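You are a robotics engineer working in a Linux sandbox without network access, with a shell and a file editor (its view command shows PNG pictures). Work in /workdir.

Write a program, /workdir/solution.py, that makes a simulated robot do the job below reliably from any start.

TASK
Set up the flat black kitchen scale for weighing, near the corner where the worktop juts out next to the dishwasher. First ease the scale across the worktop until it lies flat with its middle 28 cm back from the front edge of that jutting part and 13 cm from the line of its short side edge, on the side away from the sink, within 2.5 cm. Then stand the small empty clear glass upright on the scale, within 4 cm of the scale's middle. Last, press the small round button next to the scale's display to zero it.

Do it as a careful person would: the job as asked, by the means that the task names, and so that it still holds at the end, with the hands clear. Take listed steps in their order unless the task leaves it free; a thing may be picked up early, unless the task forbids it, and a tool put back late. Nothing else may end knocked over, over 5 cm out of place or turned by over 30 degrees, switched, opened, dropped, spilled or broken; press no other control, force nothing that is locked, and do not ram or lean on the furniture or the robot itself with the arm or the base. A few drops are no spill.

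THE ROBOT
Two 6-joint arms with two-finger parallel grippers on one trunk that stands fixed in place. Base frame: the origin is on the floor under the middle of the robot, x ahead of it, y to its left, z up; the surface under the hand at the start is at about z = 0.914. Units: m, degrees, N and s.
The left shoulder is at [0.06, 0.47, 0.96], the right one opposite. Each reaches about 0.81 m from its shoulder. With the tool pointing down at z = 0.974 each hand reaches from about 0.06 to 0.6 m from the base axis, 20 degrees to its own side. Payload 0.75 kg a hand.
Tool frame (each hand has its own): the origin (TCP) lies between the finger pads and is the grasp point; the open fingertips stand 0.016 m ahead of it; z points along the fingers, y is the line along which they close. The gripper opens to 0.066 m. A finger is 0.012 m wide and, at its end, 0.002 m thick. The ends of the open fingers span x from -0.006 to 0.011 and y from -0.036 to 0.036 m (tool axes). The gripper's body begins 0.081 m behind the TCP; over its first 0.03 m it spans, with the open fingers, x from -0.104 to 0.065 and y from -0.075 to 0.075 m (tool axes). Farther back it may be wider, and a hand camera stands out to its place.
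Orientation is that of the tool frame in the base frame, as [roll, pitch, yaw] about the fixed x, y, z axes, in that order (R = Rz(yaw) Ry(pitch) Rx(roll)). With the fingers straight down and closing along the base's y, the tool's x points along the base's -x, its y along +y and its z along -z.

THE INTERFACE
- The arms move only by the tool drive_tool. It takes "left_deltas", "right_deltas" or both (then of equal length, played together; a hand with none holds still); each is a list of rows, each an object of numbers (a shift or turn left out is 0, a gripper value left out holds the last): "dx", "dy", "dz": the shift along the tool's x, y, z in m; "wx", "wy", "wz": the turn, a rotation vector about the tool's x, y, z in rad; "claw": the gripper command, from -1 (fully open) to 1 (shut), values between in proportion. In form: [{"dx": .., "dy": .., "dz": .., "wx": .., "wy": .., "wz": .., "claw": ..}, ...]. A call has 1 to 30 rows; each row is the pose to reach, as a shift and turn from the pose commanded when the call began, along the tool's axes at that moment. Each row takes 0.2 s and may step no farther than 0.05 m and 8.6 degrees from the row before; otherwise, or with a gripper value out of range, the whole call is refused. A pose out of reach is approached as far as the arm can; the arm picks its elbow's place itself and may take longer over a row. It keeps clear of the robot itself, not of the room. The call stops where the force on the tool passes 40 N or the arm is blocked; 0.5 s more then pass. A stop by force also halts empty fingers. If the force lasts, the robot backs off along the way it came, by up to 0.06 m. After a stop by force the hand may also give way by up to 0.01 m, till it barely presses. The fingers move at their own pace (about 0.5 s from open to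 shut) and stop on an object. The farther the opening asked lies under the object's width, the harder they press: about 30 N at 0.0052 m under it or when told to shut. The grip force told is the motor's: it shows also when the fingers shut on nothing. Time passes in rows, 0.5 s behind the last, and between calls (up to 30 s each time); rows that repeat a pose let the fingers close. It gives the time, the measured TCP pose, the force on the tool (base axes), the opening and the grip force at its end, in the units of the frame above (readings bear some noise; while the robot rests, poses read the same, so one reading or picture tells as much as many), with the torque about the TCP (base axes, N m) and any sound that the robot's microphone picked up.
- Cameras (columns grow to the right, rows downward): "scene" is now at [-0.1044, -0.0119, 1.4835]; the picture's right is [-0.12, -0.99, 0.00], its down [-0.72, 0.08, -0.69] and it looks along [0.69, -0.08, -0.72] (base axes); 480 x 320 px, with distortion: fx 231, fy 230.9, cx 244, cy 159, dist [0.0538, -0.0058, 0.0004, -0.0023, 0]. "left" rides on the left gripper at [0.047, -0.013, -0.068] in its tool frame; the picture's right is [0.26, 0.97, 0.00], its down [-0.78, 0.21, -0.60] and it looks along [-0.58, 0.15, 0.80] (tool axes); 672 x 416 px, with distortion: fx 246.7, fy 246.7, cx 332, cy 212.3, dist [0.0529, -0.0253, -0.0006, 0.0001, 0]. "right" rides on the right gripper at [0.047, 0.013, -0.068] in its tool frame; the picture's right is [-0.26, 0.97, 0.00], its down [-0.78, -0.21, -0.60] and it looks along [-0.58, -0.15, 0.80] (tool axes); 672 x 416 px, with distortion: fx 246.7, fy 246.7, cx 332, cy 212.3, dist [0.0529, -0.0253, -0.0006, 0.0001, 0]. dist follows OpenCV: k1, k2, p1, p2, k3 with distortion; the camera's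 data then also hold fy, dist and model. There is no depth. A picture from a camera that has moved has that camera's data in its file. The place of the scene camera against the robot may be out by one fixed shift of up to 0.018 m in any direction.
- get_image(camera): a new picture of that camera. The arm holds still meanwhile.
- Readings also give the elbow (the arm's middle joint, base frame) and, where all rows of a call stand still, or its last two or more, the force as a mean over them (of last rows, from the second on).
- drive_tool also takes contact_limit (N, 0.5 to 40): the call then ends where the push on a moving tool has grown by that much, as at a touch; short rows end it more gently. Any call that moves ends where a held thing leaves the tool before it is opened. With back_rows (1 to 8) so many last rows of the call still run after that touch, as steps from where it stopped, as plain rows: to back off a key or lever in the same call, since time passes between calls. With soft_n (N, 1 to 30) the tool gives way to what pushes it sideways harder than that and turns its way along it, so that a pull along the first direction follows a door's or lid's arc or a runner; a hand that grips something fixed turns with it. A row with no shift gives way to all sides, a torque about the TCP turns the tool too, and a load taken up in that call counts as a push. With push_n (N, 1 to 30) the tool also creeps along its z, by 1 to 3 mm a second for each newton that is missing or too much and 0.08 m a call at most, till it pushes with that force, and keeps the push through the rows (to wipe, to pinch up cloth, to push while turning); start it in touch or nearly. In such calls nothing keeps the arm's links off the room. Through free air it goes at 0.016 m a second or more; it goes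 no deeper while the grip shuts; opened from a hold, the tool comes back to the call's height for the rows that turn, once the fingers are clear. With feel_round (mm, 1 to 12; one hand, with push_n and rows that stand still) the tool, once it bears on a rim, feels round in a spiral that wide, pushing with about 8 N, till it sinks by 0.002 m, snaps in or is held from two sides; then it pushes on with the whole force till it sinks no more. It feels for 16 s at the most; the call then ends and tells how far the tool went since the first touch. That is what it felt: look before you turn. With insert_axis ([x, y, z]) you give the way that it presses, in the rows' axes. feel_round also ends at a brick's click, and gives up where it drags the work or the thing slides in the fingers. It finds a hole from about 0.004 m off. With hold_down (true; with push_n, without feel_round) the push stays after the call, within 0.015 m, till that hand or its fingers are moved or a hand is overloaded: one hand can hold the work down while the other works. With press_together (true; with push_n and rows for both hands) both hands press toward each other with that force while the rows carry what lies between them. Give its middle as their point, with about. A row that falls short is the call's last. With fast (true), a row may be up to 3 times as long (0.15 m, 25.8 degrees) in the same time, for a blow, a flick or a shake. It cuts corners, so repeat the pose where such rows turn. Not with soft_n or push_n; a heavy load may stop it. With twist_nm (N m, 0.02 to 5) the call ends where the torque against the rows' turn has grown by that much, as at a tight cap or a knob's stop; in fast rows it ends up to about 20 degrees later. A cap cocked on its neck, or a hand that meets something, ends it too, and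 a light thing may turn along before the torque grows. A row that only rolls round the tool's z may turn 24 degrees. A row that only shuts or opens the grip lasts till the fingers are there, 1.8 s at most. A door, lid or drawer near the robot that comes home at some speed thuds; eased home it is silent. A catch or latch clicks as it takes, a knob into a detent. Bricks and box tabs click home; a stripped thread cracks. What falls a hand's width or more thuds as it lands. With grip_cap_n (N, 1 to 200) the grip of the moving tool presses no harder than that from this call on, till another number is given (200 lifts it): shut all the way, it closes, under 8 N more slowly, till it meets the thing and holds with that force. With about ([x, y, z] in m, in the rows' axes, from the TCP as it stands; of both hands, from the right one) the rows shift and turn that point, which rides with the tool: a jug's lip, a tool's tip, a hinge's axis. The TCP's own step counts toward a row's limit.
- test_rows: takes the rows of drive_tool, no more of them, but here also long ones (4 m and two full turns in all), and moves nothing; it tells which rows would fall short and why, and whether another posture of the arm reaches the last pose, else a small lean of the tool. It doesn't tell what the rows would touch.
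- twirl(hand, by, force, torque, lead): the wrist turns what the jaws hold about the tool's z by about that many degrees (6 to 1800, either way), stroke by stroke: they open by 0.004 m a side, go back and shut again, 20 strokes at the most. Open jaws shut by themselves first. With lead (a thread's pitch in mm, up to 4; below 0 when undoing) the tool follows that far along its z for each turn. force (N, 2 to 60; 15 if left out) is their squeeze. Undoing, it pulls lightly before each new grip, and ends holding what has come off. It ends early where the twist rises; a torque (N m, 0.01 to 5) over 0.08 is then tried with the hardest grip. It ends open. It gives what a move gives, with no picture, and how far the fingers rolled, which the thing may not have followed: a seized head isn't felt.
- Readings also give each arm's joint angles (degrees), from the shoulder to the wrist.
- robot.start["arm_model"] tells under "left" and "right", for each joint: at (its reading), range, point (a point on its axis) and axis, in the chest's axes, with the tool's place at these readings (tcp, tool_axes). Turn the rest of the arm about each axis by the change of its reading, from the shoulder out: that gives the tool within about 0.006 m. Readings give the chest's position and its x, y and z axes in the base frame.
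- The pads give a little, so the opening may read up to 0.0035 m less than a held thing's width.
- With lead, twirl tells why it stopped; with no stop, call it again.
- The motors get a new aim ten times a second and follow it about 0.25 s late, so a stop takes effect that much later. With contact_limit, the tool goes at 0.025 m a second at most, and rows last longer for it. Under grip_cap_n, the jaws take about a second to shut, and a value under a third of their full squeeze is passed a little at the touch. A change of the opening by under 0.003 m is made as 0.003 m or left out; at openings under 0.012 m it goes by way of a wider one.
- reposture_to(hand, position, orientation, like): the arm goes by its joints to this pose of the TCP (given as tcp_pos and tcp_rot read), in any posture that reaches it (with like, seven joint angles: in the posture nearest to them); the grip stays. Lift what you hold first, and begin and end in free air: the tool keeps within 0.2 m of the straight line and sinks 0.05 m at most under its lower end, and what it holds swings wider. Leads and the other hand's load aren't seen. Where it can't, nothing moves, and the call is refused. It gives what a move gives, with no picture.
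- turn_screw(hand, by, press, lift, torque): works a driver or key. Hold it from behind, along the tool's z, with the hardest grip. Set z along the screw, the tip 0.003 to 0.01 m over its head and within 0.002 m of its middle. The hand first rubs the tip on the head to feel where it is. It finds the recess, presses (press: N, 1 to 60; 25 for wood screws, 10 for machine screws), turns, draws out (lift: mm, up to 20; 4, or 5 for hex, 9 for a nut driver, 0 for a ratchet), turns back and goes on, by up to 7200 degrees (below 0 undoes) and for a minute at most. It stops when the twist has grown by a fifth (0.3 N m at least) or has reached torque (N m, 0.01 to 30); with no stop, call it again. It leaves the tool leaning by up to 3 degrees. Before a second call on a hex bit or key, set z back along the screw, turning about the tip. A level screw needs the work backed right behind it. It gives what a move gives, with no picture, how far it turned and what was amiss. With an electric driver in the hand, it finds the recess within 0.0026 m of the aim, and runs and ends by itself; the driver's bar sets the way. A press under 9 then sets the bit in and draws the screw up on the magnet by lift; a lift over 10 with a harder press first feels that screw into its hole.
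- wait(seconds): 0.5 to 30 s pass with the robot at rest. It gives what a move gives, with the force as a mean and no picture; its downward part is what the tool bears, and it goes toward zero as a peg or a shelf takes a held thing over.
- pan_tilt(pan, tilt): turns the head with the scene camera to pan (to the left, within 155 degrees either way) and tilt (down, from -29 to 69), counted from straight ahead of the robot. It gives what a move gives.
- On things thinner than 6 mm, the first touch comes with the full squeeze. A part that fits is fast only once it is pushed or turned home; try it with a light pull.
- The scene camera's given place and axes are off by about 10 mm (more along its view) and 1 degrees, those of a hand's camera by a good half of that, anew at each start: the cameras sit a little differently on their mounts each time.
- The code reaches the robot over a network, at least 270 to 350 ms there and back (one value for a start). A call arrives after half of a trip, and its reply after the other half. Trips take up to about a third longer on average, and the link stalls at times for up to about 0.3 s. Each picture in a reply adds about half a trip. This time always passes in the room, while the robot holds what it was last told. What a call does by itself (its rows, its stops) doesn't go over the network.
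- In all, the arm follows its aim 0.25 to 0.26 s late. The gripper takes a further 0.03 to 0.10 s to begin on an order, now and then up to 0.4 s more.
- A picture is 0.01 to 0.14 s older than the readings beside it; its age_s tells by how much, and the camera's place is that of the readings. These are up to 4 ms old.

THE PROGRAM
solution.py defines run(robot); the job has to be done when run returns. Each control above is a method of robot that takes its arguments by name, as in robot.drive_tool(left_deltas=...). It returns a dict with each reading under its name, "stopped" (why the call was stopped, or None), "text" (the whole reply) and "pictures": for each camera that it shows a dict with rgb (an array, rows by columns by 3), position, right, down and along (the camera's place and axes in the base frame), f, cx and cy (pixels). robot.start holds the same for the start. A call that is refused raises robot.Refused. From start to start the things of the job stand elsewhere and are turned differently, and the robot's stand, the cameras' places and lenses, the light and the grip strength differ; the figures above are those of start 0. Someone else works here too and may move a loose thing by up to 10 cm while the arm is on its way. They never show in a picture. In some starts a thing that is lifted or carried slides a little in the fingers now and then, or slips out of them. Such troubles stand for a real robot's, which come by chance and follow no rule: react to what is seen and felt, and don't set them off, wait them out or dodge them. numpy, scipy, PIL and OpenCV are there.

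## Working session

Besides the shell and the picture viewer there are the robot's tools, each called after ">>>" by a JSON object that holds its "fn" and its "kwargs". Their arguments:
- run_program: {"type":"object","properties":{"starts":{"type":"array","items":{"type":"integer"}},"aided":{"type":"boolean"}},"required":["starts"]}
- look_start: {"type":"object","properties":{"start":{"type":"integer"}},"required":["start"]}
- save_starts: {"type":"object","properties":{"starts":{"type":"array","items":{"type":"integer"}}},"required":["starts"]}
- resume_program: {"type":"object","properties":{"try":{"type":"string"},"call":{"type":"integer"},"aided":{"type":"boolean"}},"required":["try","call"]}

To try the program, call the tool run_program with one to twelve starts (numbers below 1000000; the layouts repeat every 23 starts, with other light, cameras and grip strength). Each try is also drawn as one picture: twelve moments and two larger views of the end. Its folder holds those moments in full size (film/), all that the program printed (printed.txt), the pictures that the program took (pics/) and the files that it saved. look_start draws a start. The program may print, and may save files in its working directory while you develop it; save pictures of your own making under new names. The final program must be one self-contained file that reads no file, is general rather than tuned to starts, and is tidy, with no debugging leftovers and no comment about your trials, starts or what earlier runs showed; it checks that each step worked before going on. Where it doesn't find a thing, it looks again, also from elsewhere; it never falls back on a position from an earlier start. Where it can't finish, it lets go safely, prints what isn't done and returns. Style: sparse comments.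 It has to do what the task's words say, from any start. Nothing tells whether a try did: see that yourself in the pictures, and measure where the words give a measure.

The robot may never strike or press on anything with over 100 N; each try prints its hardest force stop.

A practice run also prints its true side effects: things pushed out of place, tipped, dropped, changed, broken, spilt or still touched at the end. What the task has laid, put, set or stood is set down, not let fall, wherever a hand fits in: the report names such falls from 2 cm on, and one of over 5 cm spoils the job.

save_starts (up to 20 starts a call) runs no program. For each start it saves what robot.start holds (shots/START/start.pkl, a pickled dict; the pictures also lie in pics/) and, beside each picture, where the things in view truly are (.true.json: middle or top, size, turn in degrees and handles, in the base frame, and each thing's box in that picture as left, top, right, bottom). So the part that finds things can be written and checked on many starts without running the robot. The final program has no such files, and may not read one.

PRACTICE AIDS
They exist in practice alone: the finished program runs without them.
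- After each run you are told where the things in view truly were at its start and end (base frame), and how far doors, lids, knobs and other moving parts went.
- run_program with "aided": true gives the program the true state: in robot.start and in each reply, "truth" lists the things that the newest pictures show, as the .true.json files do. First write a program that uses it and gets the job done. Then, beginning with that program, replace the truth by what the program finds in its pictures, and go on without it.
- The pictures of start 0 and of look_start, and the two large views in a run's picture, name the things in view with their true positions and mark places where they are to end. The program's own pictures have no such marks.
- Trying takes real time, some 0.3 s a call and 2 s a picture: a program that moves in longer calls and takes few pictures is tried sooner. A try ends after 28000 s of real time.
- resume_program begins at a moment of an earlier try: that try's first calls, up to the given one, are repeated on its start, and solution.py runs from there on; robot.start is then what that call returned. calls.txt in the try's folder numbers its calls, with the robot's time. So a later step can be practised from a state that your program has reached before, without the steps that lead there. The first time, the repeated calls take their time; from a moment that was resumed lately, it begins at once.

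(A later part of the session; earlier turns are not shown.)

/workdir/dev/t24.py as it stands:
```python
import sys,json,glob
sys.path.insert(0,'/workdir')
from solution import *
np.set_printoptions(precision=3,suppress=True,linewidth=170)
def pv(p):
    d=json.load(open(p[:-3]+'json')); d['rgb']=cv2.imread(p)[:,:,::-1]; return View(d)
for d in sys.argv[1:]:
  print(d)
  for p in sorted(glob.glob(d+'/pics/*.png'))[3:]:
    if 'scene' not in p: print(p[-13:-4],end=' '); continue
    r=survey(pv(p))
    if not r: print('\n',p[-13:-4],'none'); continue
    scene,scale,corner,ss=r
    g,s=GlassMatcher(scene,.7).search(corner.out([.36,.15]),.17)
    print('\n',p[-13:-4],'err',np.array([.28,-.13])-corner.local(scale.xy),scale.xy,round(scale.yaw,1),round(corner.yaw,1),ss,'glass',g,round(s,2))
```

>>> {"fn": "run_program", "kwargs": {"starts": [400,401,402,403,404,405,406,407,408,409,410,411]}}

```text
start 400: the program ran to its end; ended at 284 s after 186 calls; force stops 0; side effects: none; picture: runs/066_start400/film.png
truly, at the start (base frame, m): kitchen scale middle [0.356, -0.169, 0.923], turned -90.0 degrees; near end of the bench top [0.655, -0.045, 0.914], turned -90.0 degrees; juice glass middle [0.586, 0.157, 0.952], turned 5.0 degrees; kitchen scale tare button middle [0.27, -0.224, 0.933], slid to -0.0 (shut 0.0, open 0.002); dishwasher start button middle [0.377, 0.182, 0.808], slid to -0.0 (shut 0.0, open 0.003); dishwasher quick button middle [0.377, 0.24, 0.808], slid to -0.0 (shut 0.0, open 0.003); used dinner plate middle [0.615, -0.36, 0.926], turned -90.0 degrees; dishwasher power button middle [0.377, 0.298, 0.808], slid to -0.0 (shut 0.0, open 0.003); cutlery drawer middle [0.526, -0.289, 0.751], slid to 0.0 (shut 0.0, open 0.59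)
truly, at the end (base frame, m): kitchen scale middle [0.501, -0.124, 0.923], turned -91.0 degrees; near end of the bench top [0.655, -0.045, 0.914], turned -90.0 degrees; juice glass middle [0.495, -0.12, 0.97], turned -33.0 degrees; salad spinner bowl middle [0.588, 0.442, 0.984], turned -90.0 degrees; salad spinner basket middle [0.588, 0.442, 0.977], turned -90.0 degrees; used cereal bowl middle [0.56, -0.6, 0.948], turned -90.0 degrees; striped tea towel middle [0.478, 0.698, 0.929], its own corners [[0.507, 0.805, 0.843], [0.314, 0.666, 0.861], [0.511, 0.6, 0.921], [0.376, 0.711, 0.941]], 25% lying open; used dinner plate middle [0.615, -0.36, 0.926], turned -90.0 degrees; frying pan middle [0.699, 0.52, 0.986], turned 77.0 degrees; used coffee mug middle [0.54, -0.76, 0.961], turned -130.0 degrees; printed drying mat middle [0.666, 0.503, 0.917], turned -90.0 degrees
truly, parts that move: kitchen scale tare button slides from 0 (shut) to 2 (open) mm: -0 at the start, -0 to 2 on the way, -0 at the end; dishwasher start button slides from 0 (shut) to 3 (open) mm: -0 at the start, -0 to -0 on the way, -0 at the end; dishwasher quick button slides from 0 (shut) to 3 (open) mm: -0 at the start, -0 to -0 on the way, -0 at the end; dishwasher power button slides from 0 (shut) to 3 (open) mm: -0 at the start, -0 to -0 on the way, -0 at the end; cutlery drawer slides from 0 (shut) to 590 (open) mm: 0 at the start, 0 to 0 on the way, 0 at the end; utensil drawer slides from 0 (shut) to 590 (open) mm: 0 at the start, 0 to 0 on the way, 0 at the end; spray trigger turns from 0 (shut) to 22 (open) degrees: -0 at the start, -0 to -0 on the way, -0 at the end
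Done: the scale lies at its place, the glass stands on it and the display reads zero.

start 401: the program ran to its end; ended at 290 s after 188 calls; force stops 0; side effects: none; picture: runs/066_start401/film.png
truly, at the start (base frame, m): kitchen scale middle [0.42, -0.023, 0.923], turned -90.0 degrees; near end of the bench top [0.705, 0.005, 0.914], turned -90.0 degrees; juice glass middle [0.672, 0.19, 0.952], turned -61.0 degrees; kitchen scale tare button middle [0.334, -0.078, 0.933], slid to -0.0 (shut 0.0, open 0.002); dishwasher start button middle [0.427, 0.232, 0.808], slid to -0.0 (shut 0.0, open 0.003); dishwasher quick button middle [0.427, 0.29, 0.808], slid to -0.0 (shut 0.0, open 0.003); dishwasher power button middle [0.427, 0.348, 0.808], slid to -0.0 (shut 0.0, open 0.003)
truly, at the end (base frame, m): kitchen scale middle [0.551, -0.067, 0.923], turned -89.0 degrees; near end of the bench top [0.705, 0.005, 0.914], turned -90.0 degrees; juice glass middle [0.55, -0.073, 0.97], turned -99.0 degrees; kitchen scale tare button middle [0.467, -0.124, 0.933], slid to -0.0 (shut 0.0, open 0.002); salad spinner bowl middle [0.638, 0.492, 0.984], turned -90.0 degrees; salad spinner basket middle [0.638, 0.492, 0.977], turned -90.0 degrees; dishwasher power button middle [0.427, 0.348, 0.808], slid to -0.0 (shut 0.0, open 0.003); used cereal bowl middle [0.61, -0.55, 0.948], turned -90.0 degrees; dishwasher start button middle [0.427, 0.232, 0.808], slid to -0.0 (shut 0.0, open 0.003); used coffee mug middle [0.59, -0.71, 0.961], turned -130.0 degrees; striped tea towel middle [0.528, 0.748, 0.929], its own corners [[0.557, 0.855, 0.843], [0.364, 0.716, 0.861], [0.561, 0.65, 0.921], [0.426, 0.761, 0.941]], 25% lying open
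truly, parts that move: kitchen scale tare button slides from 0 (shut) to 2 (open) mm: -0 at the start, -0 to 2 on the way, -0 at the end; dishwasher start button slides from 0 (shut) to 3 (open) mm: -0 at the start, -0 to -0 on the way, -0 at the end; dishwasher quick button slides from 0 (shut) to 3 (open) mm: -0 at the start, -0 to -0 on the way, -0 at the end; dishwasher power button slides from 0 (shut) to 3 (open) mm: -0 at the start, -0 to -0 on the way, -0 at the end; spray trigger turns from 0 (shut) to 22 (open) degrees: -0 at the start, -0 to -0 on the way, -0 at the end; cutlery drawer slides from 0 (shut) to 590 (open) mm: 0 at the start, 0 to 0 on the way, 0 at the end; utensil drawer slides from 0 (shut) to 590 (open) mm: 0 at the start, 0 to 0 on the way, 0 at the end
Done: the scale lies at its place, the glass stands on it and the display reads zero.

start 402: the program ran to its end; ended at 366 s after 211 calls; force stops 0; side effects: none; picture: runs/066_start402/film.png
truly, at the start (base frame, m): kitchen scale middle [0.44, -0.034, 0.923], turned -90.0 degrees; near end of the bench top [0.705, 0.005, 0.914], turned -90.0 degrees; juice glass middle [0.583, 0.236, 0.952], turned -68.0 degrees; kitchen scale tare button middle [0.354, -0.089, 0.933], slid to -0.0 (shut 0.0, open 0.002); dishwasher start button middle [0.427, 0.232, 0.808], slid to -0.0 (shut 0.0, open 0.003); dishwasher quick button middle [0.427, 0.29, 0.808], slid to -0.0 (shut 0.0, open 0.003); dishwasher power button middle [0.427, 0.348, 0.808], slid to -0.0 (shut 0.0, open 0.003)
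truly, at the end (base frame, m): kitchen scale middle [0.55, -0.075, 0.923], turned -92.0 degrees; near end of the bench top [0.705, 0.005, 0.914], turned -90.0 degrees; juice glass middle [0.554, -0.071, 0.97], turned -99.0 degrees; salad spinner bowl middle [0.638, 0.492, 0.984], turned -90.0 degrees; salad spinner basket middle [0.638, 0.492, 0.977], turned -90.0 degrees; dishwasher power button middle [0.427, 0.348, 0.808], slid to -0.0 (shut 0.0, open 0.003); used cereal bowl middle [0.61, -0.55, 0.948], turned -90.0 degrees; dishwasher quick button middle [0.427, 0.29, 0.808], slid to -0.0 (shut 0.0, open 0.003); dishwasher start button middle [0.427, 0.232, 0.808], slid to -0.0 (shut 0.0, open 0.003); used coffee mug middle [0.59, -0.71, 0.961], turned -130.0 degrees; striped tea towel middle [0.528, 0.748, 0.929], its own corners [[0.557, 0.855, 0.843], [0.364, 0.716, 0.861], [0.561, 0.65, 0.921], [0.426, 0.761, 0.941]], 25% lying open
truly, parts that move: kitchen scale tare button slides from 0 (shut) to 2 (open) mm: -0 at the start, -0 to 2 on the way, -0 at the end; dishwasher start button slides from 0 (shut) to 3 (open) mm: -0 at the start, -0 to -0 on the way, -0 at the end; dishwasher quick button slides from 0 (shut) to 3 (open) mm: -0 at the start, -0 to -0 on the way, -0 at the end; dishwasher power button slides from 0 (shut) to 3 (open) mm: -0 at the start, -0 to -0 on the way, -0 at the end; spray trigger turns from 0 (shut) to 22 (open) degrees: -0 at the start, -0 to -0 on the way, -0 at the end; cutlery drawer slides from 0 (shut) to 590 (open) mm: 0 at the start, 0 to 0 on the way, 0 at the end; utensil drawer slides from 0 (shut) to 590 (open) mm: 0 at the start, 0 to 0 on the way, 0 at the end
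Done: the scale lies at its place, the glass stands on it and the display reads zero.

start 403: the program ran to its end; ended at 214 s after 117 calls; force stops 0; side effects: none; picture: runs/066_start403/film.png
truly, at the start (base frame, m): kitchen scale middle [0.459, -0.102, 0.923], turned -90.0 degrees; near end of the bench top [0.705, -0.045, 0.914], turned -90.0 degrees; juice glass middle [0.615, 0.194, 0.952], turned 166.0 degrees; kitchen scale tare button middle [0.373, -0.157, 0.933], slid to -0.0 (shut 0.0, open 0.002); dishwasher start button middle [0.427, 0.182, 0.808], slid to -0.0 (shut 0.0, open 0.003); dishwasher quick button middle [0.427, 0.24, 0.808], slid to -0.0 (shut 0.0, open 0.003); dishwasher power button middle [0.427, 0.298, 0.808], slid to -0.0 (shut 0.0, open 0.003); used dinner plate middle [0.665, -0.36, 0.926], turned -90.0 degrees; cutlery drawer middle [0.576, -0.289, 0.751], slid to 0.0 (shut 0.0, open 0.59)
truly, at the end (base frame, m): kitchen scale middle [0.552, -0.106, 0.923], turned -90.0 degrees; near end of the bench top [0.705, -0.045, 0.914], turned -90.0 degrees; juice glass middle [0.553, -0.111, 0.97], turned 127.0 degrees; kitchen scale tare button middle [0.467, -0.162, 0.933], slid to -0.0 (shut 0.0, open 0.002); salad spinner bowl middle [0.638, 0.442, 0.984], turned -90.0 degrees; salad spinner basket middle [0.638, 0.442, 0.977], turned -90.0 degrees; dishwasher power button middle [0.427, 0.298, 0.808], slid to -0.0 (shut 0.0, open 0.003); used cereal bowl middle [0.61, -0.6, 0.948], turned -90.0 degrees; striped tea towel middle [0.528, 0.698, 0.929], its own corners [[0.557, 0.805, 0.843], [0.364, 0.666, 0.861], [0.561, 0.6, 0.921], [0.426, 0.711, 0.941]], 25% lying open; dishwasher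 quick button middle [0.427, 0.24, 0.808], slid to -0.0 (shut 0.0, open 0.003); used dinner plate middle [0.665, -0.36, 0.926], turned -90.0 degrees
truly, parts that move: kitchen scale tare button slides from 0 (shut) to 2 (open) mm: -0 at the start, -0 to 2 on the way, -0 at the end; dishwasher start button slides from 0 (shut) to 3 (open) mm: -0 at the start, -0 to -0 on the way, -0 at the end; dishwasher quick button slides from 0 (shut) to 3 (open) mm: -0 at the start, -0 to -0 on the way, -0 at the end; dishwasher power button slides from 0 (shut) to 3 (open) mm: -0 at the start, -0 to -0 on the way, -0 at the end; cutlery drawer slides from 0 (shut) to 590 (open) mm: 0 at the start, 0 to 0 on the way, 0 at the end; utensil drawer slides from 0 (shut) to 590 (open) mm: 0 at the start, 0 to 0 on the way, 0 at the end; spray trigger turns from 0 (shut) to 22 (open) degrees: -0 at the start, -0 to -0 on the way, -0 at the end
Done: the scale lies at its place, the glass stands on it and the display reads zero.

start 404: the program ran to its end; ended at 291 s after 163 calls; force stops 0; side effects: none; picture: runs/066_start404/film.png
truly, at the start (base frame, m): kitchen scale middle [0.476, -0.092, 0.923], turned -90.0 degrees; near end of the bench top [0.705, -0.045, 0.914], turned -90.0 degrees; juice glass middle [0.564, 0.167, 0.952], turned 27.0 degrees; kitchen scale tare button middle [0.39, -0.147, 0.933], slid to -0.0 (shut 0.0, open 0.002); dishwasher start button middle [0.427, 0.182, 0.808], slid to -0.0 (shut 0.0, open 0.003); dishwasher quick button middle [0.427, 0.24, 0.808], slid to -0.0 (shut 0.0, open 0.003); dishwasher power button middle [0.427, 0.298, 0.808], slid to -0.0 (shut 0.0, open 0.003)
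truly, at the end (base frame, m): kitchen scale middle [0.549, -0.123, 0.923], turned -90.0 degrees; near end of the bench top [0.705, -0.045, 0.914], turned -90.0 degrees; juice glass middle [0.556, -0.124, 0.97], turned -7.0 degrees; salad spinner bowl middle [0.638, 0.442, 0.984], turned -90.0 degrees; salad spinner basket middle [0.638, 0.442, 0.977], turned -90.0 degrees; used cereal bowl middle [0.61, -0.6, 0.948], turned -90.0 degrees; striped tea towel middle [0.528, 0.698, 0.929], its own corners [[0.557, 0.805, 0.843], [0.364, 0.665, 0.861], [0.561, 0.6, 0.921], [0.426, 0.711, 0.941]], 25% lying open; dishwasher quick button middle [0.427, 0.24, 0.808], slid to -0.0 (shut 0.0, open 0.003); used dinner plate middle [0.665, -0.36, 0.926], turned -90.0 degrees
truly, parts that move: kitchen scale tare button slides from 0 (shut) to 2 (open) mm: -0 at the start, -0 to 2 on the way, -0 at the end; dishwasher start button slides from 0 (shut) to 3 (open) mm: -0 at the start, -0 to -0 on the way, -0 at the end; dishwasher quick button slides from 0 (shut) to 3 (open) mm: -0 at the start, -0 to -0 on the way, -0 at the end; dishwasher power button slides from 0 (shut) to 3 (open) mm: -0 at the start, -0 to -0 on the way, -0 at the end; spray trigger turns from 0 (shut) to 22 (open) degrees: -0 at the start, -0 to -0 on the way, -0 at the end; cutlery drawer slides from 0 (shut) to 590 (open) mm: 0 at the start, 0 to 0 on the way, 0 at the end; utensil drawer slides from 0 (shut) to 590 (open) mm: 0 at the start, 0 to 0 on the way, 0 at the end
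Done: the scale lies at its place, the glass stands on it and the display reads zero.

start 405: the program ran to its end; ended at 335 s after 209 calls; force stops 0; side effects: none; picture: runs/066_start405/film.png
truly, at the start (base frame, m): kitchen scale middle [0.375, -0.144, 0.923], turned -90.0 degrees; near end of the bench top [0.705, 0.005, 0.914], turned -90.0 degrees; juice glass middle [0.675, 0.259, 0.952], turned -98.0 degrees; kitchen scale tare button middle [0.289, -0.199, 0.933], slid to -0.0 (shut 0.0, open 0.002); dishwasher start button middle [0.427, 0.232, 0.808], slid to -0.0 (shut 0.0, open 0.003); dishwasher quick button middle [0.427, 0.29, 0.808], slid to -0.0 (shut 0.0, open 0.003); dishwasher power button middle [0.427, 0.348, 0.808], slid to -0.0 (shut 0.0, open 0.003); used dinner plate middle [0.665, -0.31, 0.926], turned -90.0 degrees
truly, at the end (base frame, m): kitchen scale middle [0.551, -0.07, 0.923], turned -92.0 degrees; near end of the bench top [0.705, 0.005, 0.914], turned -90.0 degrees; juice glass middle [0.552, -0.063, 0.97], turned -143.0 degrees; kitchen scale tare button middle [0.462, -0.121, 0.933], slid to -0.0 (shut 0.0, open 0.002); salad spinner bowl middle [0.638, 0.492, 0.984], turned -90.0 degrees; salad spinner basket middle [0.638, 0.492, 0.977], turned -90.0 degrees; dishwasher power button middle [0.427, 0.348, 0.808], slid to -0.0 (shut 0.0, open 0.003); used cereal bowl middle [0.61, -0.55, 0.948], turned -90.0 degrees; dishwasher quick button middle [0.427, 0.29, 0.808], slid to -0.0 (shut 0.0, open 0.003); dishwasher start button middle [0.427, 0.232, 0.808], slid to -0.0 (shut 0.0, open 0.003); used coffee mug middle [0.59, -0.71, 0.961], turned -130.0 degrees
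truly, parts that move: kitchen scale tare button slides from 0 (shut) to 2 (open) mm: -0 at the start, -0 to 2 on the way, -0 at the end; dishwasher start button slides from 0 (shut) to 3 (open) mm: -0 at the start, -0 to -0 on the way, -0 at the end; dishwasher quick button slides from 0 (shut) to 3 (open) mm: -0 at the start, -0 to -0 on the way, -0 at the end; dishwasher power button slides from 0 (shut) to 3 (open) mm: -0 at the start, -0 to -0 on the way, -0 at the end; cutlery drawer slides from 0 (shut) to 590 (open) mm: 0 at the start, 0 to 0 on the way, 0 at the end; utensil drawer slides from 0 (shut) to 590 (open) mm: 0 at the start, 0 to 0 on the way, 0 at the end; spray trigger turns from 0 (shut) to 22 (open) degrees: -0 at the start, -0 to -0 on the way, -0 at the end
Done: the scale lies at its place, the glass stands on it and the display reads zero.

start 406: the program ran to its end; ended at 344 s after 215 calls; force stops 0; side effects: none; picture: runs/066_start406/film.png
truly, at the start (base frame, m): kitchen scale middle [0.32, -0.115, 0.923], turned -90.0 degrees; near end of the bench top [0.655, 0.005, 0.914], turned -90.0 degrees; juice glass middle [0.568, 0.184, 0.952], turned -100.0 degrees; kitchen scale tare button middle [0.234, -0.17, 0.933], slid to -0.0 (shut 0.0, open 0.002); dishwasher start button middle [0.377, 0.232, 0.808], slid to -0.0 (shut 0.0, open 0.003); dishwasher quick button middle [0.377, 0.29, 0.808], slid to -0.0 (shut 0.0, open 0.003); used dinner plate middle [0.615, -0.31, 0.926], turned -90.0 degrees; dishwasher power button middle [0.377, 0.348, 0.808], slid to -0.0 (shut 0.0, open 0.003)
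truly, at the end (base frame, m): kitchen scale middle [0.501, -0.074, 0.923], turned -90.0 degrees; near end of the bench top [0.655, 0.005, 0.914], turned -90.0 degrees; juice glass middle [0.497, -0.078, 0.97], turned -118.0 degrees; kitchen scale tare button middle [0.415, -0.129, 0.933], slid to -0.0 (shut 0.0, open 0.002); salad spinner bowl middle [0.588, 0.492, 0.984], turned -90.0 degrees; salad spinner basket middle [0.588, 0.492, 0.977], turned -90.0 degrees; used cereal bowl middle [0.56, -0.55, 0.948], turned -90.0 degrees; dishwasher power button middle [0.377, 0.348, 0.808], slid to -0.0 (shut 0.0, open 0.003); used dinner plate middle [0.615, -0.31, 0.926], turned -90.0 degrees; used coffee mug middle [0.54, -0.71, 0.961], turned -130.0 degrees; striped tea towel middle [0.478, 0.748, 0.929], its own corners [[0.507, 0.855, 0.843], [0.314, 0.716, 0.861], [0.511, 0.65, 0.921], [0.376, 0.761, 0.941]], 25% lying open; frying pan middle [0.699, 0.57, 0.986], turned 77.0 degrees
truly, parts that move: kitchen scale tare button slides from 0 (shut) to 2 (open) mm: -0 at the start, -0 to 2 on the way, -0 at the end; dishwasher start button slides from 0 (shut) to 3 (open) mm: -0 at the start, -0 to -0 on the way, -0 at the end; dishwasher quick button slides from 0 (shut) to 3 (open) mm: -0 at the start, -0 to -0 on the way, -0 at the end; dishwasher power button slides from 0 (shut) to 3 (open) mm: -0 at the start, -0 to -0 on the way, -0 at the end; cutlery drawer slides from 0 (shut) to 590 (open) mm: 0 at the start, 0 to 0 on the way, 0 at the end; utensil drawer slides from 0 (shut) to 590 (open) mm: 0 at the start, 0 to 0 on the way, 0 at the end; spray trigger turns from 0 (shut) to 22 (open) degrees: -0 at the start, -0 to -0 on the way, -0 at the end
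Done: the scale lies at its place, the glass stands on it and the display reads zero.

start 407: the program ran to its end; ended at 279 s after 150 calls; force stops 0; side effects: none; picture: runs/066_start407/film.png
truly, at the start (base frame, m): kitchen scale middle [0.38, -0.073, 0.923], turned -90.0 degrees; near end of the bench top [0.705, -0.045, 0.914], turned -90.0 degrees; juice glass middle [0.626, 0.155, 0.952], turned -81.0 degrees; kitchen scale tare button middle [0.294, -0.128, 0.933], slid to -0.0 (shut 0.0, open 0.002); dishwasher start button middle [0.427, 0.182, 0.808], slid to -0.0 (shut 0.0, open 0.003); dishwasher quick button middle [0.427, 0.24, 0.808], slid to -0.0 (shut 0.0, open 0.003); dishwasher power button middle [0.427, 0.298, 0.808], slid to -0.0 (shut 0.0, open 0.003); used dinner plate middle [0.665, -0.36, 0.926], turned -90.0 degrees
truly, at the end (base frame, m): kitchen scale middle [0.549, -0.12, 0.923], turned -89.0 degrees; near end of the bench top [0.705, -0.045, 0.914], turned -90.0 degrees; juice glass middle [0.553, -0.117, 0.97], turned -119.0 degrees; salad spinner bowl middle [0.638, 0.442, 0.984], turned -90.0 degrees; salad spinner basket middle [0.638, 0.442, 0.977], turned -90.0 degrees; used cereal bowl middle [0.61, -0.6, 0.948], turned -90.0 degrees; striped tea towel middle [0.528, 0.698, 0.929], its own corners [[0.557, 0.805, 0.843], [0.364, 0.666, 0.861], [0.561, 0.6, 0.921], [0.426, 0.711, 0.941]], 25% lying open; used dinner plate middle [0.665, -0.36, 0.926], turned -90.0 degrees
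truly, parts that move: kitchen scale tare button slides from 0 (shut) to 2 (open) mm: -0 at the start, -0 to 2 on the way, -0 at the end; dishwasher start button slides from 0 (shut) to 3 (open) mm: -0 at the start, -0 to -0 on the way, -0 at the end; dishwasher quick button slides from 0 (shut) to 3 (open) mm: -0 at the start, -0 to -0 on the way, -0 at the end; dishwasher power button slides from 0 (shut) to 3 (open) mm: -0 at the start, -0 to -0 on the way, -0 at the end; cutlery drawer slides from 0 (shut) to 590 (open) mm: 0 at the start, 0 to 0 on the way, 0 at the end; utensil drawer slides from 0 (shut) to 590 (open) mm: 0 at the start, 0 to 0 on the way, 0 at the end; spray trigger turns from 0 (shut) to 22 (open) degrees: -0 at the start, -0 to -0 on the way, -0 at the end
Done: the scale lies at its place, the glass stands on it and the display reads zero.

start 408: the program ran to its end; ended at 333 s after 195 calls; force stops 0; side effects: none; picture: runs/066_start408/film.png
truly, at the start (base frame, m): kitchen scale middle [0.321, -0.122, 0.923], turned -90.0 degrees; near end of the bench top [0.655, -0.095, 0.914], turned -90.0 degrees; juice glass middle [0.563, 0.086, 0.952], turned 68.0 degrees; kitchen scale tare button middle [0.235, -0.177, 0.933], slid to -0.0 (shut 0.0, open 0.002); dishwasher start button middle [0.377, 0.132, 0.808], slid to -0.0 (shut 0.0, open 0.003); dishwasher quick button middle [0.377, 0.19, 0.808], slid to -0.0 (shut 0.0, open 0.003); dishwasher power button middle [0.377, 0.248, 0.808], slid to -0.0 (shut 0.0, open 0.003); used dinner plate middle [0.615, -0.41, 0.926], turned -90.0 degrees; cutlery drawer middle [0.526, -0.339, 0.751], slid to 0.0 (shut 0.0, open 0.59); spray trigger middle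 [0.715, 0.115, 1.144], turned to -0.0 degrees (shut 0.0, open 22.0)
truly, at the end (base frame, m): kitchen scale middle [0.498, -0.177, 0.923], turned -92.0 degrees; near end of the bench top [0.655, -0.095, 0.914], turned -90.0 degrees; juice glass middle [0.507, -0.174, 0.97], turned 12.0 degrees; salad spinner bowl middle [0.588, 0.392, 0.984], turned -90.0 degrees; salad spinner basket middle [0.588, 0.392, 0.977], turned -90.0 degrees; striped tea towel middle [0.478, 0.648, 0.929], its own corners [[0.507, 0.755, 0.843], [0.314, 0.616, 0.861], [0.511, 0.55, 0.921], [0.376, 0.661, 0.941]], 25% lying open; used dinner plate middle [0.615, -0.41, 0.926], turned -90.0 degrees; used cereal bowl middle [0.56, -0.65, 0.948], turned -90.0 degrees; dishwasher power button middle [0.377, 0.248, 0.808], slid to -0.0 (shut 0.0, open 0.003); frying pan middle [0.699, 0.47, 0.986], turned 77.0 degrees; dishwasher quick button middle [0.377, 0.19, 0.808], slid to -0.0 (shut 0.0, open 0.003); printed drying mat middle [0.666, 0.453, 0.917], turned -90.0 degrees
truly, parts that move: kitchen scale tare button slides from 0 (shut) to 2 (open) mm: -0 at the start, -0 to 2 on the way, -0 at the end; dishwasher start button slides from 0 (shut) to 3 (open) mm: -0 at the start, -0 to -0 on the way, -0 at the end; dishwasher quick button slides from 0 (shut) to 3 (open) mm: -0 at the start, -0 to -0 on the way, -0 at the end; dishwasher power button slides from 0 (shut) to 3 (open) mm: -0 at the start, -0 to -0 on the way, -0 at the end; cutlery drawer slides from 0 (shut) to 590 (open) mm: 0 at the start, 0 to 0 on the way, 0 at the end; spray trigger turns from 0 (shut) to 22 (open) degrees: -0 at the start, -0 to -0 on the way, -0 at the end; utensil drawer slides from 0 (shut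) to 590 (open) mm: 0 at the start, 0 to 0 on the way, 0 at the end
Done: the scale lies at its place, the glass stands on it and the display reads zero.

start 409: the program ran to its end; ended at 256 s after 145 calls; force stops 0; side effects: none; picture: runs/066_start409/film.png
truly, at the start (base frame, m): kitchen scale middle [0.325, -0.061, 0.923], turned -90.0 degrees; near end of the bench top [0.655, -0.045, 0.914], turned -90.0 degrees; juice glass middle [0.504, 0.153, 0.952], turned -134.0 degrees; kitchen scale tare button middle [0.239, -0.116, 0.933], slid to -0.0 (shut 0.0, open 0.002); dishwasher start button middle [0.377, 0.182, 0.808], slid to -0.0 (shut 0.0, open 0.003); dishwasher quick button middle [0.377, 0.24, 0.808], slid to -0.0 (shut 0.0, open 0.003); dishwasher power button middle [0.377, 0.298, 0.808], slid to -0.0 (shut 0.0, open 0.003); used dinner plate middle [0.615, -0.36, 0.926], turned -90.0 degrees; cutlery drawer middle [0.526, -0.29, 0.751], slid to 0.0 (shut 0.0, open 0.59)
truly, at the end (base frame, m): kitchen scale middle [0.503, -0.116, 0.923], turned -91.0 degrees; near end of the bench top [0.655, -0.045, 0.914], turned -90.0 degrees; juice glass middle [0.505, -0.114, 0.97], turned -167.0 degrees; salad spinner bowl middle [0.588, 0.442, 0.984], turned -90.0 degrees; salad spinner basket middle [0.588, 0.442, 0.977], turned -90.0 degrees; used cereal bowl middle [0.56, -0.6, 0.948], turned -90.0 degrees; dishwasher power button middle [0.377, 0.298, 0.808], slid to -0.0 (shut 0.0, open 0.003); striped tea towel middle [0.478, 0.698, 0.929], its own corners [[0.507, 0.805, 0.843], [0.314, 0.665, 0.861], [0.511, 0.6, 0.921], [0.376, 0.711, 0.941]], 25% lying open; used dinner plate middle [0.615, -0.36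, 0.926], turned -90.0 degrees; dishwasher quick button middle [0.377, 0.24, 0.808], slid to -0.0 (shut 0.0, open 0.003); frying pan middle [0.699, 0.52, 0.986], turned 77.0 degrees; used coffee mug middle [0.54, -0.76, 0.961], turned -130.0 degrees; dishwasher start button middle [0.377, 0.182, 0.808], slid to -0.0 (shut 0.0, open 0.003); printed drying mat middle [0.666, 0.503, 0.917], turned -90.0 degrees
truly, parts that move: kitchen scale tare button slides from 0 (shut) to 2 (open) mm: -0 at the start, -0 to 2 on the way, -0 at the end; dishwasher start button slides from 0 (shut) to 3 (open) mm: -0 at the start, -0 to -0 on the way, -0 at the end; dishwasher quick button slides from 0 (shut) to 3 (open) mm: -0 at the start, -0 to -0 on the way, -0 at the end; dishwasher power button slides from 0 (shut) to 3 (open) mm: -0 at the start, -0 to -0 on the way, -0 at the end; cutlery drawer slides from 0 (shut) to 590 (open) mm: 0 at the start, 0 to 0 on the way, 0 at the end; spray trigger turns from 0 (shut) to 22 (open) degrees: -0 at the start, -0 to -0 on the way, -0 at the end; utensil drawer slides from 0 (shut) to 590 (open) mm: 0 at the start, 0 to 0 on the way, 0 at the end
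Done: the scale lies at its place, the glass stands on it and the display reads zero.

start 410: the program ran to its end; ended at 250 s after 142 calls; force stops 0; side effects: none; picture: runs/066_start410/film.png
truly, at the start (base frame, m): kitchen scale middle [0.397, -0.117, 0.923], turned -90.0 degrees; near end of the bench top [0.655, -0.045, 0.914], turned -90.0 degrees; juice glass middle [0.524, 0.133, 0.952], turned -44.0 degrees; kitchen scale tare button middle [0.311, -0.172, 0.933], slid to -0.0 (shut 0.0, open 0.002); dishwasher start button middle [0.377, 0.182, 0.808], slid to -0.0 (shut 0.0, open 0.003); dishwasher quick button middle [0.377, 0.24, 0.808], slid to -0.0 (shut 0.0, open 0.003); used dinner plate middle [0.615, -0.36, 0.926], turned -90.0 degrees; dishwasher power button middle [0.377, 0.298, 0.808], slid to -0.0 (shut 0.0, open 0.003); cutlery drawer middle [0.526, -0.289, 0.751], slid to 0.0 (shut 0.0, open 0.59); used cereal bowl middle [0.56, -0.6, 0.948], turned -90.0 degrees
truly, at the end (base frame, m): kitchen scale middle [0.506, -0.122, 0.923], turned -92.0 degrees; near end of the bench top [0.655, -0.045, 0.914], turned -90.0 degrees; juice glass middle [0.512, -0.115, 0.97], turned -80.0 degrees; kitchen scale tare button middle [0.418, -0.174, 0.933], slid to -0.0 (shut 0.0, open 0.002); salad spinner bowl middle [0.588, 0.442, 0.984], turned -90.0 degrees; salad spinner basket middle [0.588, 0.442, 0.977], turned -90.0 degrees; used cereal bowl middle [0.56, -0.6, 0.948], turned -90.0 degrees; striped tea towel middle [0.478, 0.698, 0.929], its own corners [[0.507, 0.805, 0.843], [0.314, 0.666, 0.861], [0.511, 0.6, 0.921], [0.376, 0.711, 0.941]], 25% lying open; used dinner plate middle [0.615, -0.36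, 0.926], turned -90.0 degrees; frying pan middle [0.699, 0.52, 0.986], turned 77.0 degrees; printed drying mat middle [0.666, 0.503, 0.917], turned -90.0 degrees; used coffee mug middle [0.54, -0.76, 0.961], turned -130.0 degrees
truly, parts that move: kitchen scale tare button slides from 0 (shut) to 2 (open) mm: -0 at the start, -0 to 2 on the way, -0 at the end; dishwasher start button slides from 0 (shut) to 3 (open) mm: -0 at the start, -0 to -0 on the way, -0 at the end; dishwasher quick button slides from 0 (shut) to 3 (open) mm: -0 at the start, -0 to -0 on the way, -0 at the end; dishwasher power button slides from 0 (shut) to 3 (open) mm: -0 at the start, -0 to -0 on the way, -0 at the end; cutlery drawer slides from 0 (shut) to 590 (open) mm: 0 at the start, 0 to 0 on the way, 0 at the end; utensil drawer slides from 0 (shut) to 590 (open) mm: 0 at the start, 0 to 0 on the way, 0 at the end; spray trigger turns from 0 (shut) to 22 (open) degrees: -0 at the start, -0 to -0 on the way, -0 at the end
Done: the scale lies at its place, the glass stands on it and the display reads zero.

start 411: the program ran to its end; ended at 283 s after 159 calls; force stops 0; side effects: none; picture: runs/066_start411/film.png
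truly, at the start (base frame, m): kitchen scale middle [0.347, -0.187, 0.923], turned -90.0 degrees; near end of the bench top [0.655, -0.045, 0.914], turned -90.0 degrees; juice glass middle [0.541, 0.15, 0.952], turned 16.0 degrees; kitchen scale tare button middle [0.261, -0.242, 0.933], slid to -0.0 (shut 0.0, open 0.002); used dinner plate middle [0.615, -0.36, 0.926], turned -90.0 degrees; used cereal bowl middle [0.56, -0.6, 0.948], turned -90.0 degrees; dishwasher start button middle [0.377, 0.182, 0.808], slid to -0.0 (shut 0.0, open 0.003); dishwasher quick button middle [0.377, 0.24, 0.808], slid to -0.0 (shut 0.0, open 0.003); cutlery drawer middle [0.526, -0.289, 0.751], slid to 0.0 (shut 0.0, open 0.59); tumbler middle [0.71, -0.56, 0.96], turned -90.0 degrees; dishwasher power button middle [0.377, 0.298, 0.808], slid to -0.0 (shut 0.0, open 0.003); used coffee mug middle [0.54, -0.76, 0.961], turned -130.0 degrees; dish brush middle [0.8, -0.365, 0.934], turned -88.0 degrees
truly, at the end (base frame, m): kitchen scale middle [0.5, -0.12, 0.923], turned -91.0 degrees; near end of the bench top [0.655, -0.045, 0.914], turned -90.0 degrees; juice glass middle [0.5, -0.127, 0.97], turned -16.0 degrees; kitchen scale tare button middle [0.413, -0.173, 0.933], slid to -0.0 (shut 0.0, open 0.002); salad spinner bowl middle [0.588, 0.442, 0.984], turned -90.0 degrees; salad spinner basket middle [0.588, 0.442, 0.977], turned -90.0 degrees; used cereal bowl middle [0.56, -0.6, 0.948], turned -90.0 degrees; striped tea towel middle [0.478, 0.698, 0.929], its own corners [[0.507, 0.805, 0.843], [0.314, 0.666, 0.861], [0.511, 0.6, 0.921], [0.376, 0.711, 0.941]], 25% lying open; dishwasher power button middle [0.377, 0.298, 0.808], slid to -0.0 (shut 0.0, open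 0.003); used dinner plate middle [0.615, -0.36, 0.926], turned -90.0 degrees; dishwasher quick button middle [0.377, 0.24, 0.808], slid to -0.0 (shut 0.0, open 0.003); frying pan middle [0.699, 0.52, 0.986], turned 77.0 degrees; printed drying mat middle [0.666, 0.503, 0.917], turned -90.0 degrees; dishwasher start button middle [0.377, 0.182, 0.808], slid to -0.0 (shut 0.0, open 0.003); used coffee mug middle [0.54, -0.76, 0.961], turned -130.0 degrees
truly, parts that move: kitchen scale tare button slides from 0 (shut) to 2 (open) mm: -0 at the start, -0 to 2 on the way, -0 at the end; dishwasher start button slides from 0 (shut) to 3 (open) mm: -0 at the start, -0 to -0 on the way, -0 at the end; dishwasher quick button slides from 0 (shut) to 3 (open) mm: -0 at the start, -0 to -0 on the way, -0 at the end; cutlery drawer slides from 0 (shut) to 590 (open) mm: 0 at the start, 0 to 0 on the way, 0 at the end; dishwasher power button slides from 0 (shut) to 3 (open) mm: -0 at the start, -0 to -0 on the way, -0 at the end; utensil drawer slides from 0 (shut) to 590 (open) mm: 0 at the start, 0 to 0 on the way, 0 at the end; spray trigger turns from 0 (shut) to 22 (open) degrees: -0 at the start, -0 to -0 on the way, -0 at the end
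Done: the scale lies at its place, the glass stands on it and the display reads zero.
```

```bash
cd /workdir; python3 - <<'E'
import glob,cv2,numpy as np
tiles=[]
for s in range(400,412):
    ps=sorted(glob.glob(f'runs/066_start{s}/pics/*.png'))
    print(s,''.join(p.split('_')[-1][0] for p in ps[3:]))
    im=cv2.imread([p for p in ps if 'right' in p][-1])[0:330,150:520]
    im=np.ascontiguousarray(im); cv2.putText(im,str(s),(4,20),0,0.7,(0,255,255),2); tiles.append(im)
cv2.imwrite('pics/final_displays.png',np.vstack([np.hstack(tiles[k:k+4]) for k in (0,4,8)]))
E
cmp solution.py final_v3.py && grep -n "#" solution.py; grep -n -i "debug\|truth\|open(\|start[0-9]" solution.py; wc -l solution.py
```

```text
400 rsrrsrrsrrsllllllssrrrsr
401 rsllsrrsrrsllllllssrrrsr
402 rsllsrrsrrsllllsrllllllssrrrsr
403 rsrrsllllllssrrrsr
404 rsllsrrsllllllssrrrsr
405 rsrrsrrsrsrrsrrsllllllssrrrsr
406 rsrrsrrsllllllssrrrsrrrrrsrrrsr
407 rsrrsrrsllllllssrrrsr
408 rsrrsrrsrrsrrsllllllssrrrsr
409 rsrrsrrsllllllssrrrsr
410 rsrrsrrsllllllssrrrsr
411 rsrrsrrsrrsllllllssrrrsr
13:# Scale axes: x from the display to the far end, y to the left.
54:# ---------------------------------------------------------------- arms
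287:# ---------------------------------------------------------------- cameras
415:# ---------------------------------------------------------------- seeing the scale and the worktop
673:# ---------------------------------------------------------------- seeing the glass
767:# ---------------------------------------------------------------- the job
771:SLIDE_PER_OPENING = 13.0  # from the taper of the glass
926:    # The scale
980:    # The glass
1059:    # The button
1145 solution.py
```

View /workdir/pics/final_displays.png

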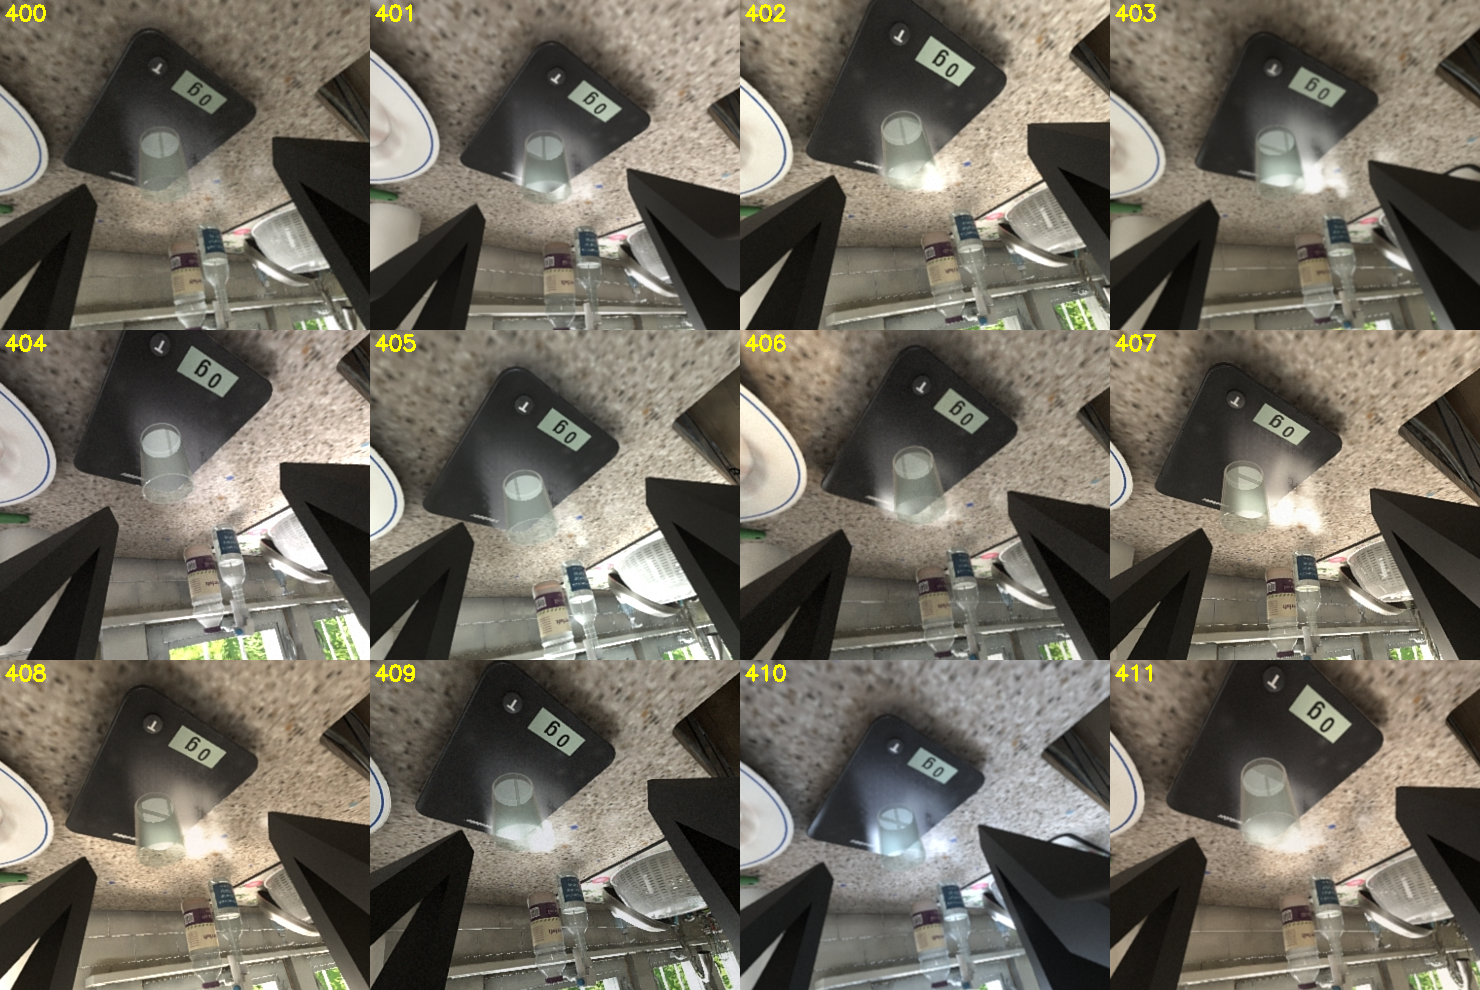

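```bash
cd /workdir && python3 - <<'E'
import glob,cv2,numpy as np
rows=[]
for s,idx in ((402,(9,10,11,12)),(406,(16,17,18,20))):
    ps=sorted(glob.glob(f'runs/066_start{s}/pics/*.png'))[3:]
    t=[]
    for k in idx:
        im=cv2.resize(cv2.imread(ps[k]),(420,260)); cv2.putText(im,f"{s} {ps[k].split('/')[-1][:-4]}",(4,20),0,0.6,(0,255,255),2); t.append(im)
    rows.append(np.hstack(t))
cv2.imwrite('pics/retries.png',np.vstack(rows))
E
python3 dev/t24.py runs/066_start402 runs/066_start405 runs/066_start408 runs/066_start411 | grep "err\|runs" | cut -c1-95
```

```text
runs/066_start402
 006_scene err [ 0.112 -0.037] [ 0.441 -0.031] 1.8 1.3 True glass [0.57  0.241 0.967] 0.44
 048_scene err [ 0.112 -0.002] [ 0.439 -0.068] 0.4 1.4 True glass [0.584 0.245 0.951] 0.46
 094_scene err [0.049 0.004] [ 0.505 -0.075] -0.5 1.6 True glass [0.582 0.24  0.955] 0.46
 137_scene err [0.003 0.003] [ 0.549 -0.068] -0.7 1.2 True glass [0.582 0.246 0.955] 0.46
 156_scene err [0.002 0.004] [ 0.551 -0.07 ] -0.7 1.3 True glass [0.551 0.199 0.955] 0.41
 196_scene err [0.005 0.002] [ 0.539 -0.069] -0.2 1.4 True glass [0.777 0.385 0.971] 0.16
 213_scene err [0.003 0.004] [ 0.55  -0.071] -0.8 1.4 True glass [0.774 0.38  0.975] 0.18
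 242_scene err [0.003 0.003] [ 0.548 -0.07 ] -0.8 1.4 True glass [0.789 0.385 0.975] 0.13
244_right runs/066_start405
 006_scene err [0.177 0.074] [ 0.371 -0.137] 0.4 0.0 True glass [0.685 0.278 0.947] 0.33
 021_scene err [0.141 0.149] [ 0.408 -0.212] 1.1 -0.2 True glass [0.679 0.275 0.951] 0.34
 036_scene err [0.141 0.149] [ 0.408 -0.213] 1.1 -0.2 True glass [0.679 0.274 0.951] 0.34
 080_scene err [ 0.135 -0.004] [ 0.416 -0.059] -2.7 -0.1 True glass [0.675 0.272 0.955] 0.35
 119_scene err [ 0.051 -0.   ] [ 0.499 -0.065] -2.0 0.4 True glass [0.68  0.27  0.951] 0.33
 156_scene err [ 0.001 -0.   ] [ 0.545 -0.067] -1.6 0.7 True glass [0.67  0.266 0.951] 0.35
 197_scene err [0.001 0.001] [ 0.542 -0.07 ] -1.7 0.9 True glass [0.784 0.369 0.971] 0.1
 218_scene err [ 0.001 -0.   ] [ 0.544 -0.068] -1.6 0.7 True glass [0.794 0.375 0.967] 0.12
 239_scene err [ 0.001 -0.   ] [ 0.545 -0.067] -1.6 0.7 True glass [0.798 0.376 0.979] 0.12
241_right runs/066_start408
 006_scene err [ 0.18  -0.039] [ 0.318 -0.123] 0.7 0.1 False glass [0.541 0.086 0.975] 0.31
 021_scene err [0.174 0.054] [ 0.325 -0.223] -1.2 0.1 True glass [0.538 0.086 0.979] 0.39
 058_scene err [ 0.176 -0.008] [ 0.319 -0.161] -1.9 0.1 True glass [0.541 0.087 0.971] 0.39
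 098_scene err [0.07  0.004] [ 0.426 -0.179] -1.8 0.4 True glass [0.545 0.084 0.967] 0.37
 135_scene err [0.003 0.007] [ 0.494 -0.179] -1.9 0.3 True glass [0.539 0.083 0.975] 0.37
 171_scene err [0.004 0.007] [ 0.488 -0.184] -2.0 0.6 True glass [0.716 0.274 0.979] 0.08
 198_scene err [0.004 0.007] [ 0.493 -0.182] -1.9 0.5 True glass [0.726 0.278 0.979] 0.1
 227_scene err [0.004 0.007] [ 0.493 -0.182] -1.9 0.5 True glass [0.73  0.278 0.979] 0.08
229_right runs/066_start411
 006_scene err [0.153 0.069] [ 0.36  -0.182] 0.6 0.6 True glass [0.567 0.165 0.951] 0.36
 019_scene err [ 0.158 -0.019] [ 0.354 -0.098] 1.7 0.7 True glass [0.552 0.156 0.957] 0.35
 063_scene err [0.063 0.003] [ 0.448 -0.116] -1.5 0.5 True glass [0.567 0.164 0.947] 0.36
 102_scene err [-0.     0.001] [ 0.516 -0.114] -0.9 0.6 True glass [0.572 0.163 0.947] 0.37
 137_scene err [0.002 0.   ] [ 0.499 -0.116] -0.2 0.8 True glass [0.72  0.329 0.971] 0.07
 155_scene err [-0. -0.] [ 0.512 -0.11 ] -0.5 0.4 True glass [0.764 0.332 0.967] 0.09
 185_scene err [-0.  0.] [ 0.513 -0.111] -0.7 0.5 True glass [0.757 0.328 0.971] 0.08
```

View /workdir/pics/retries.png

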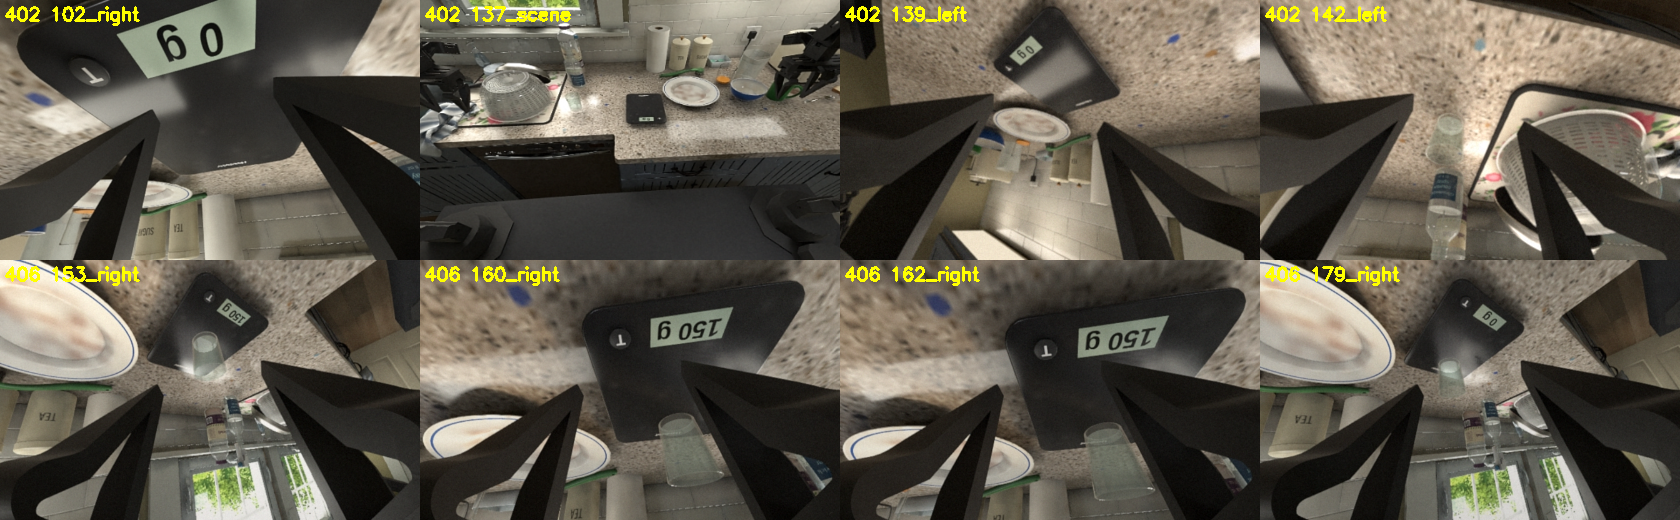

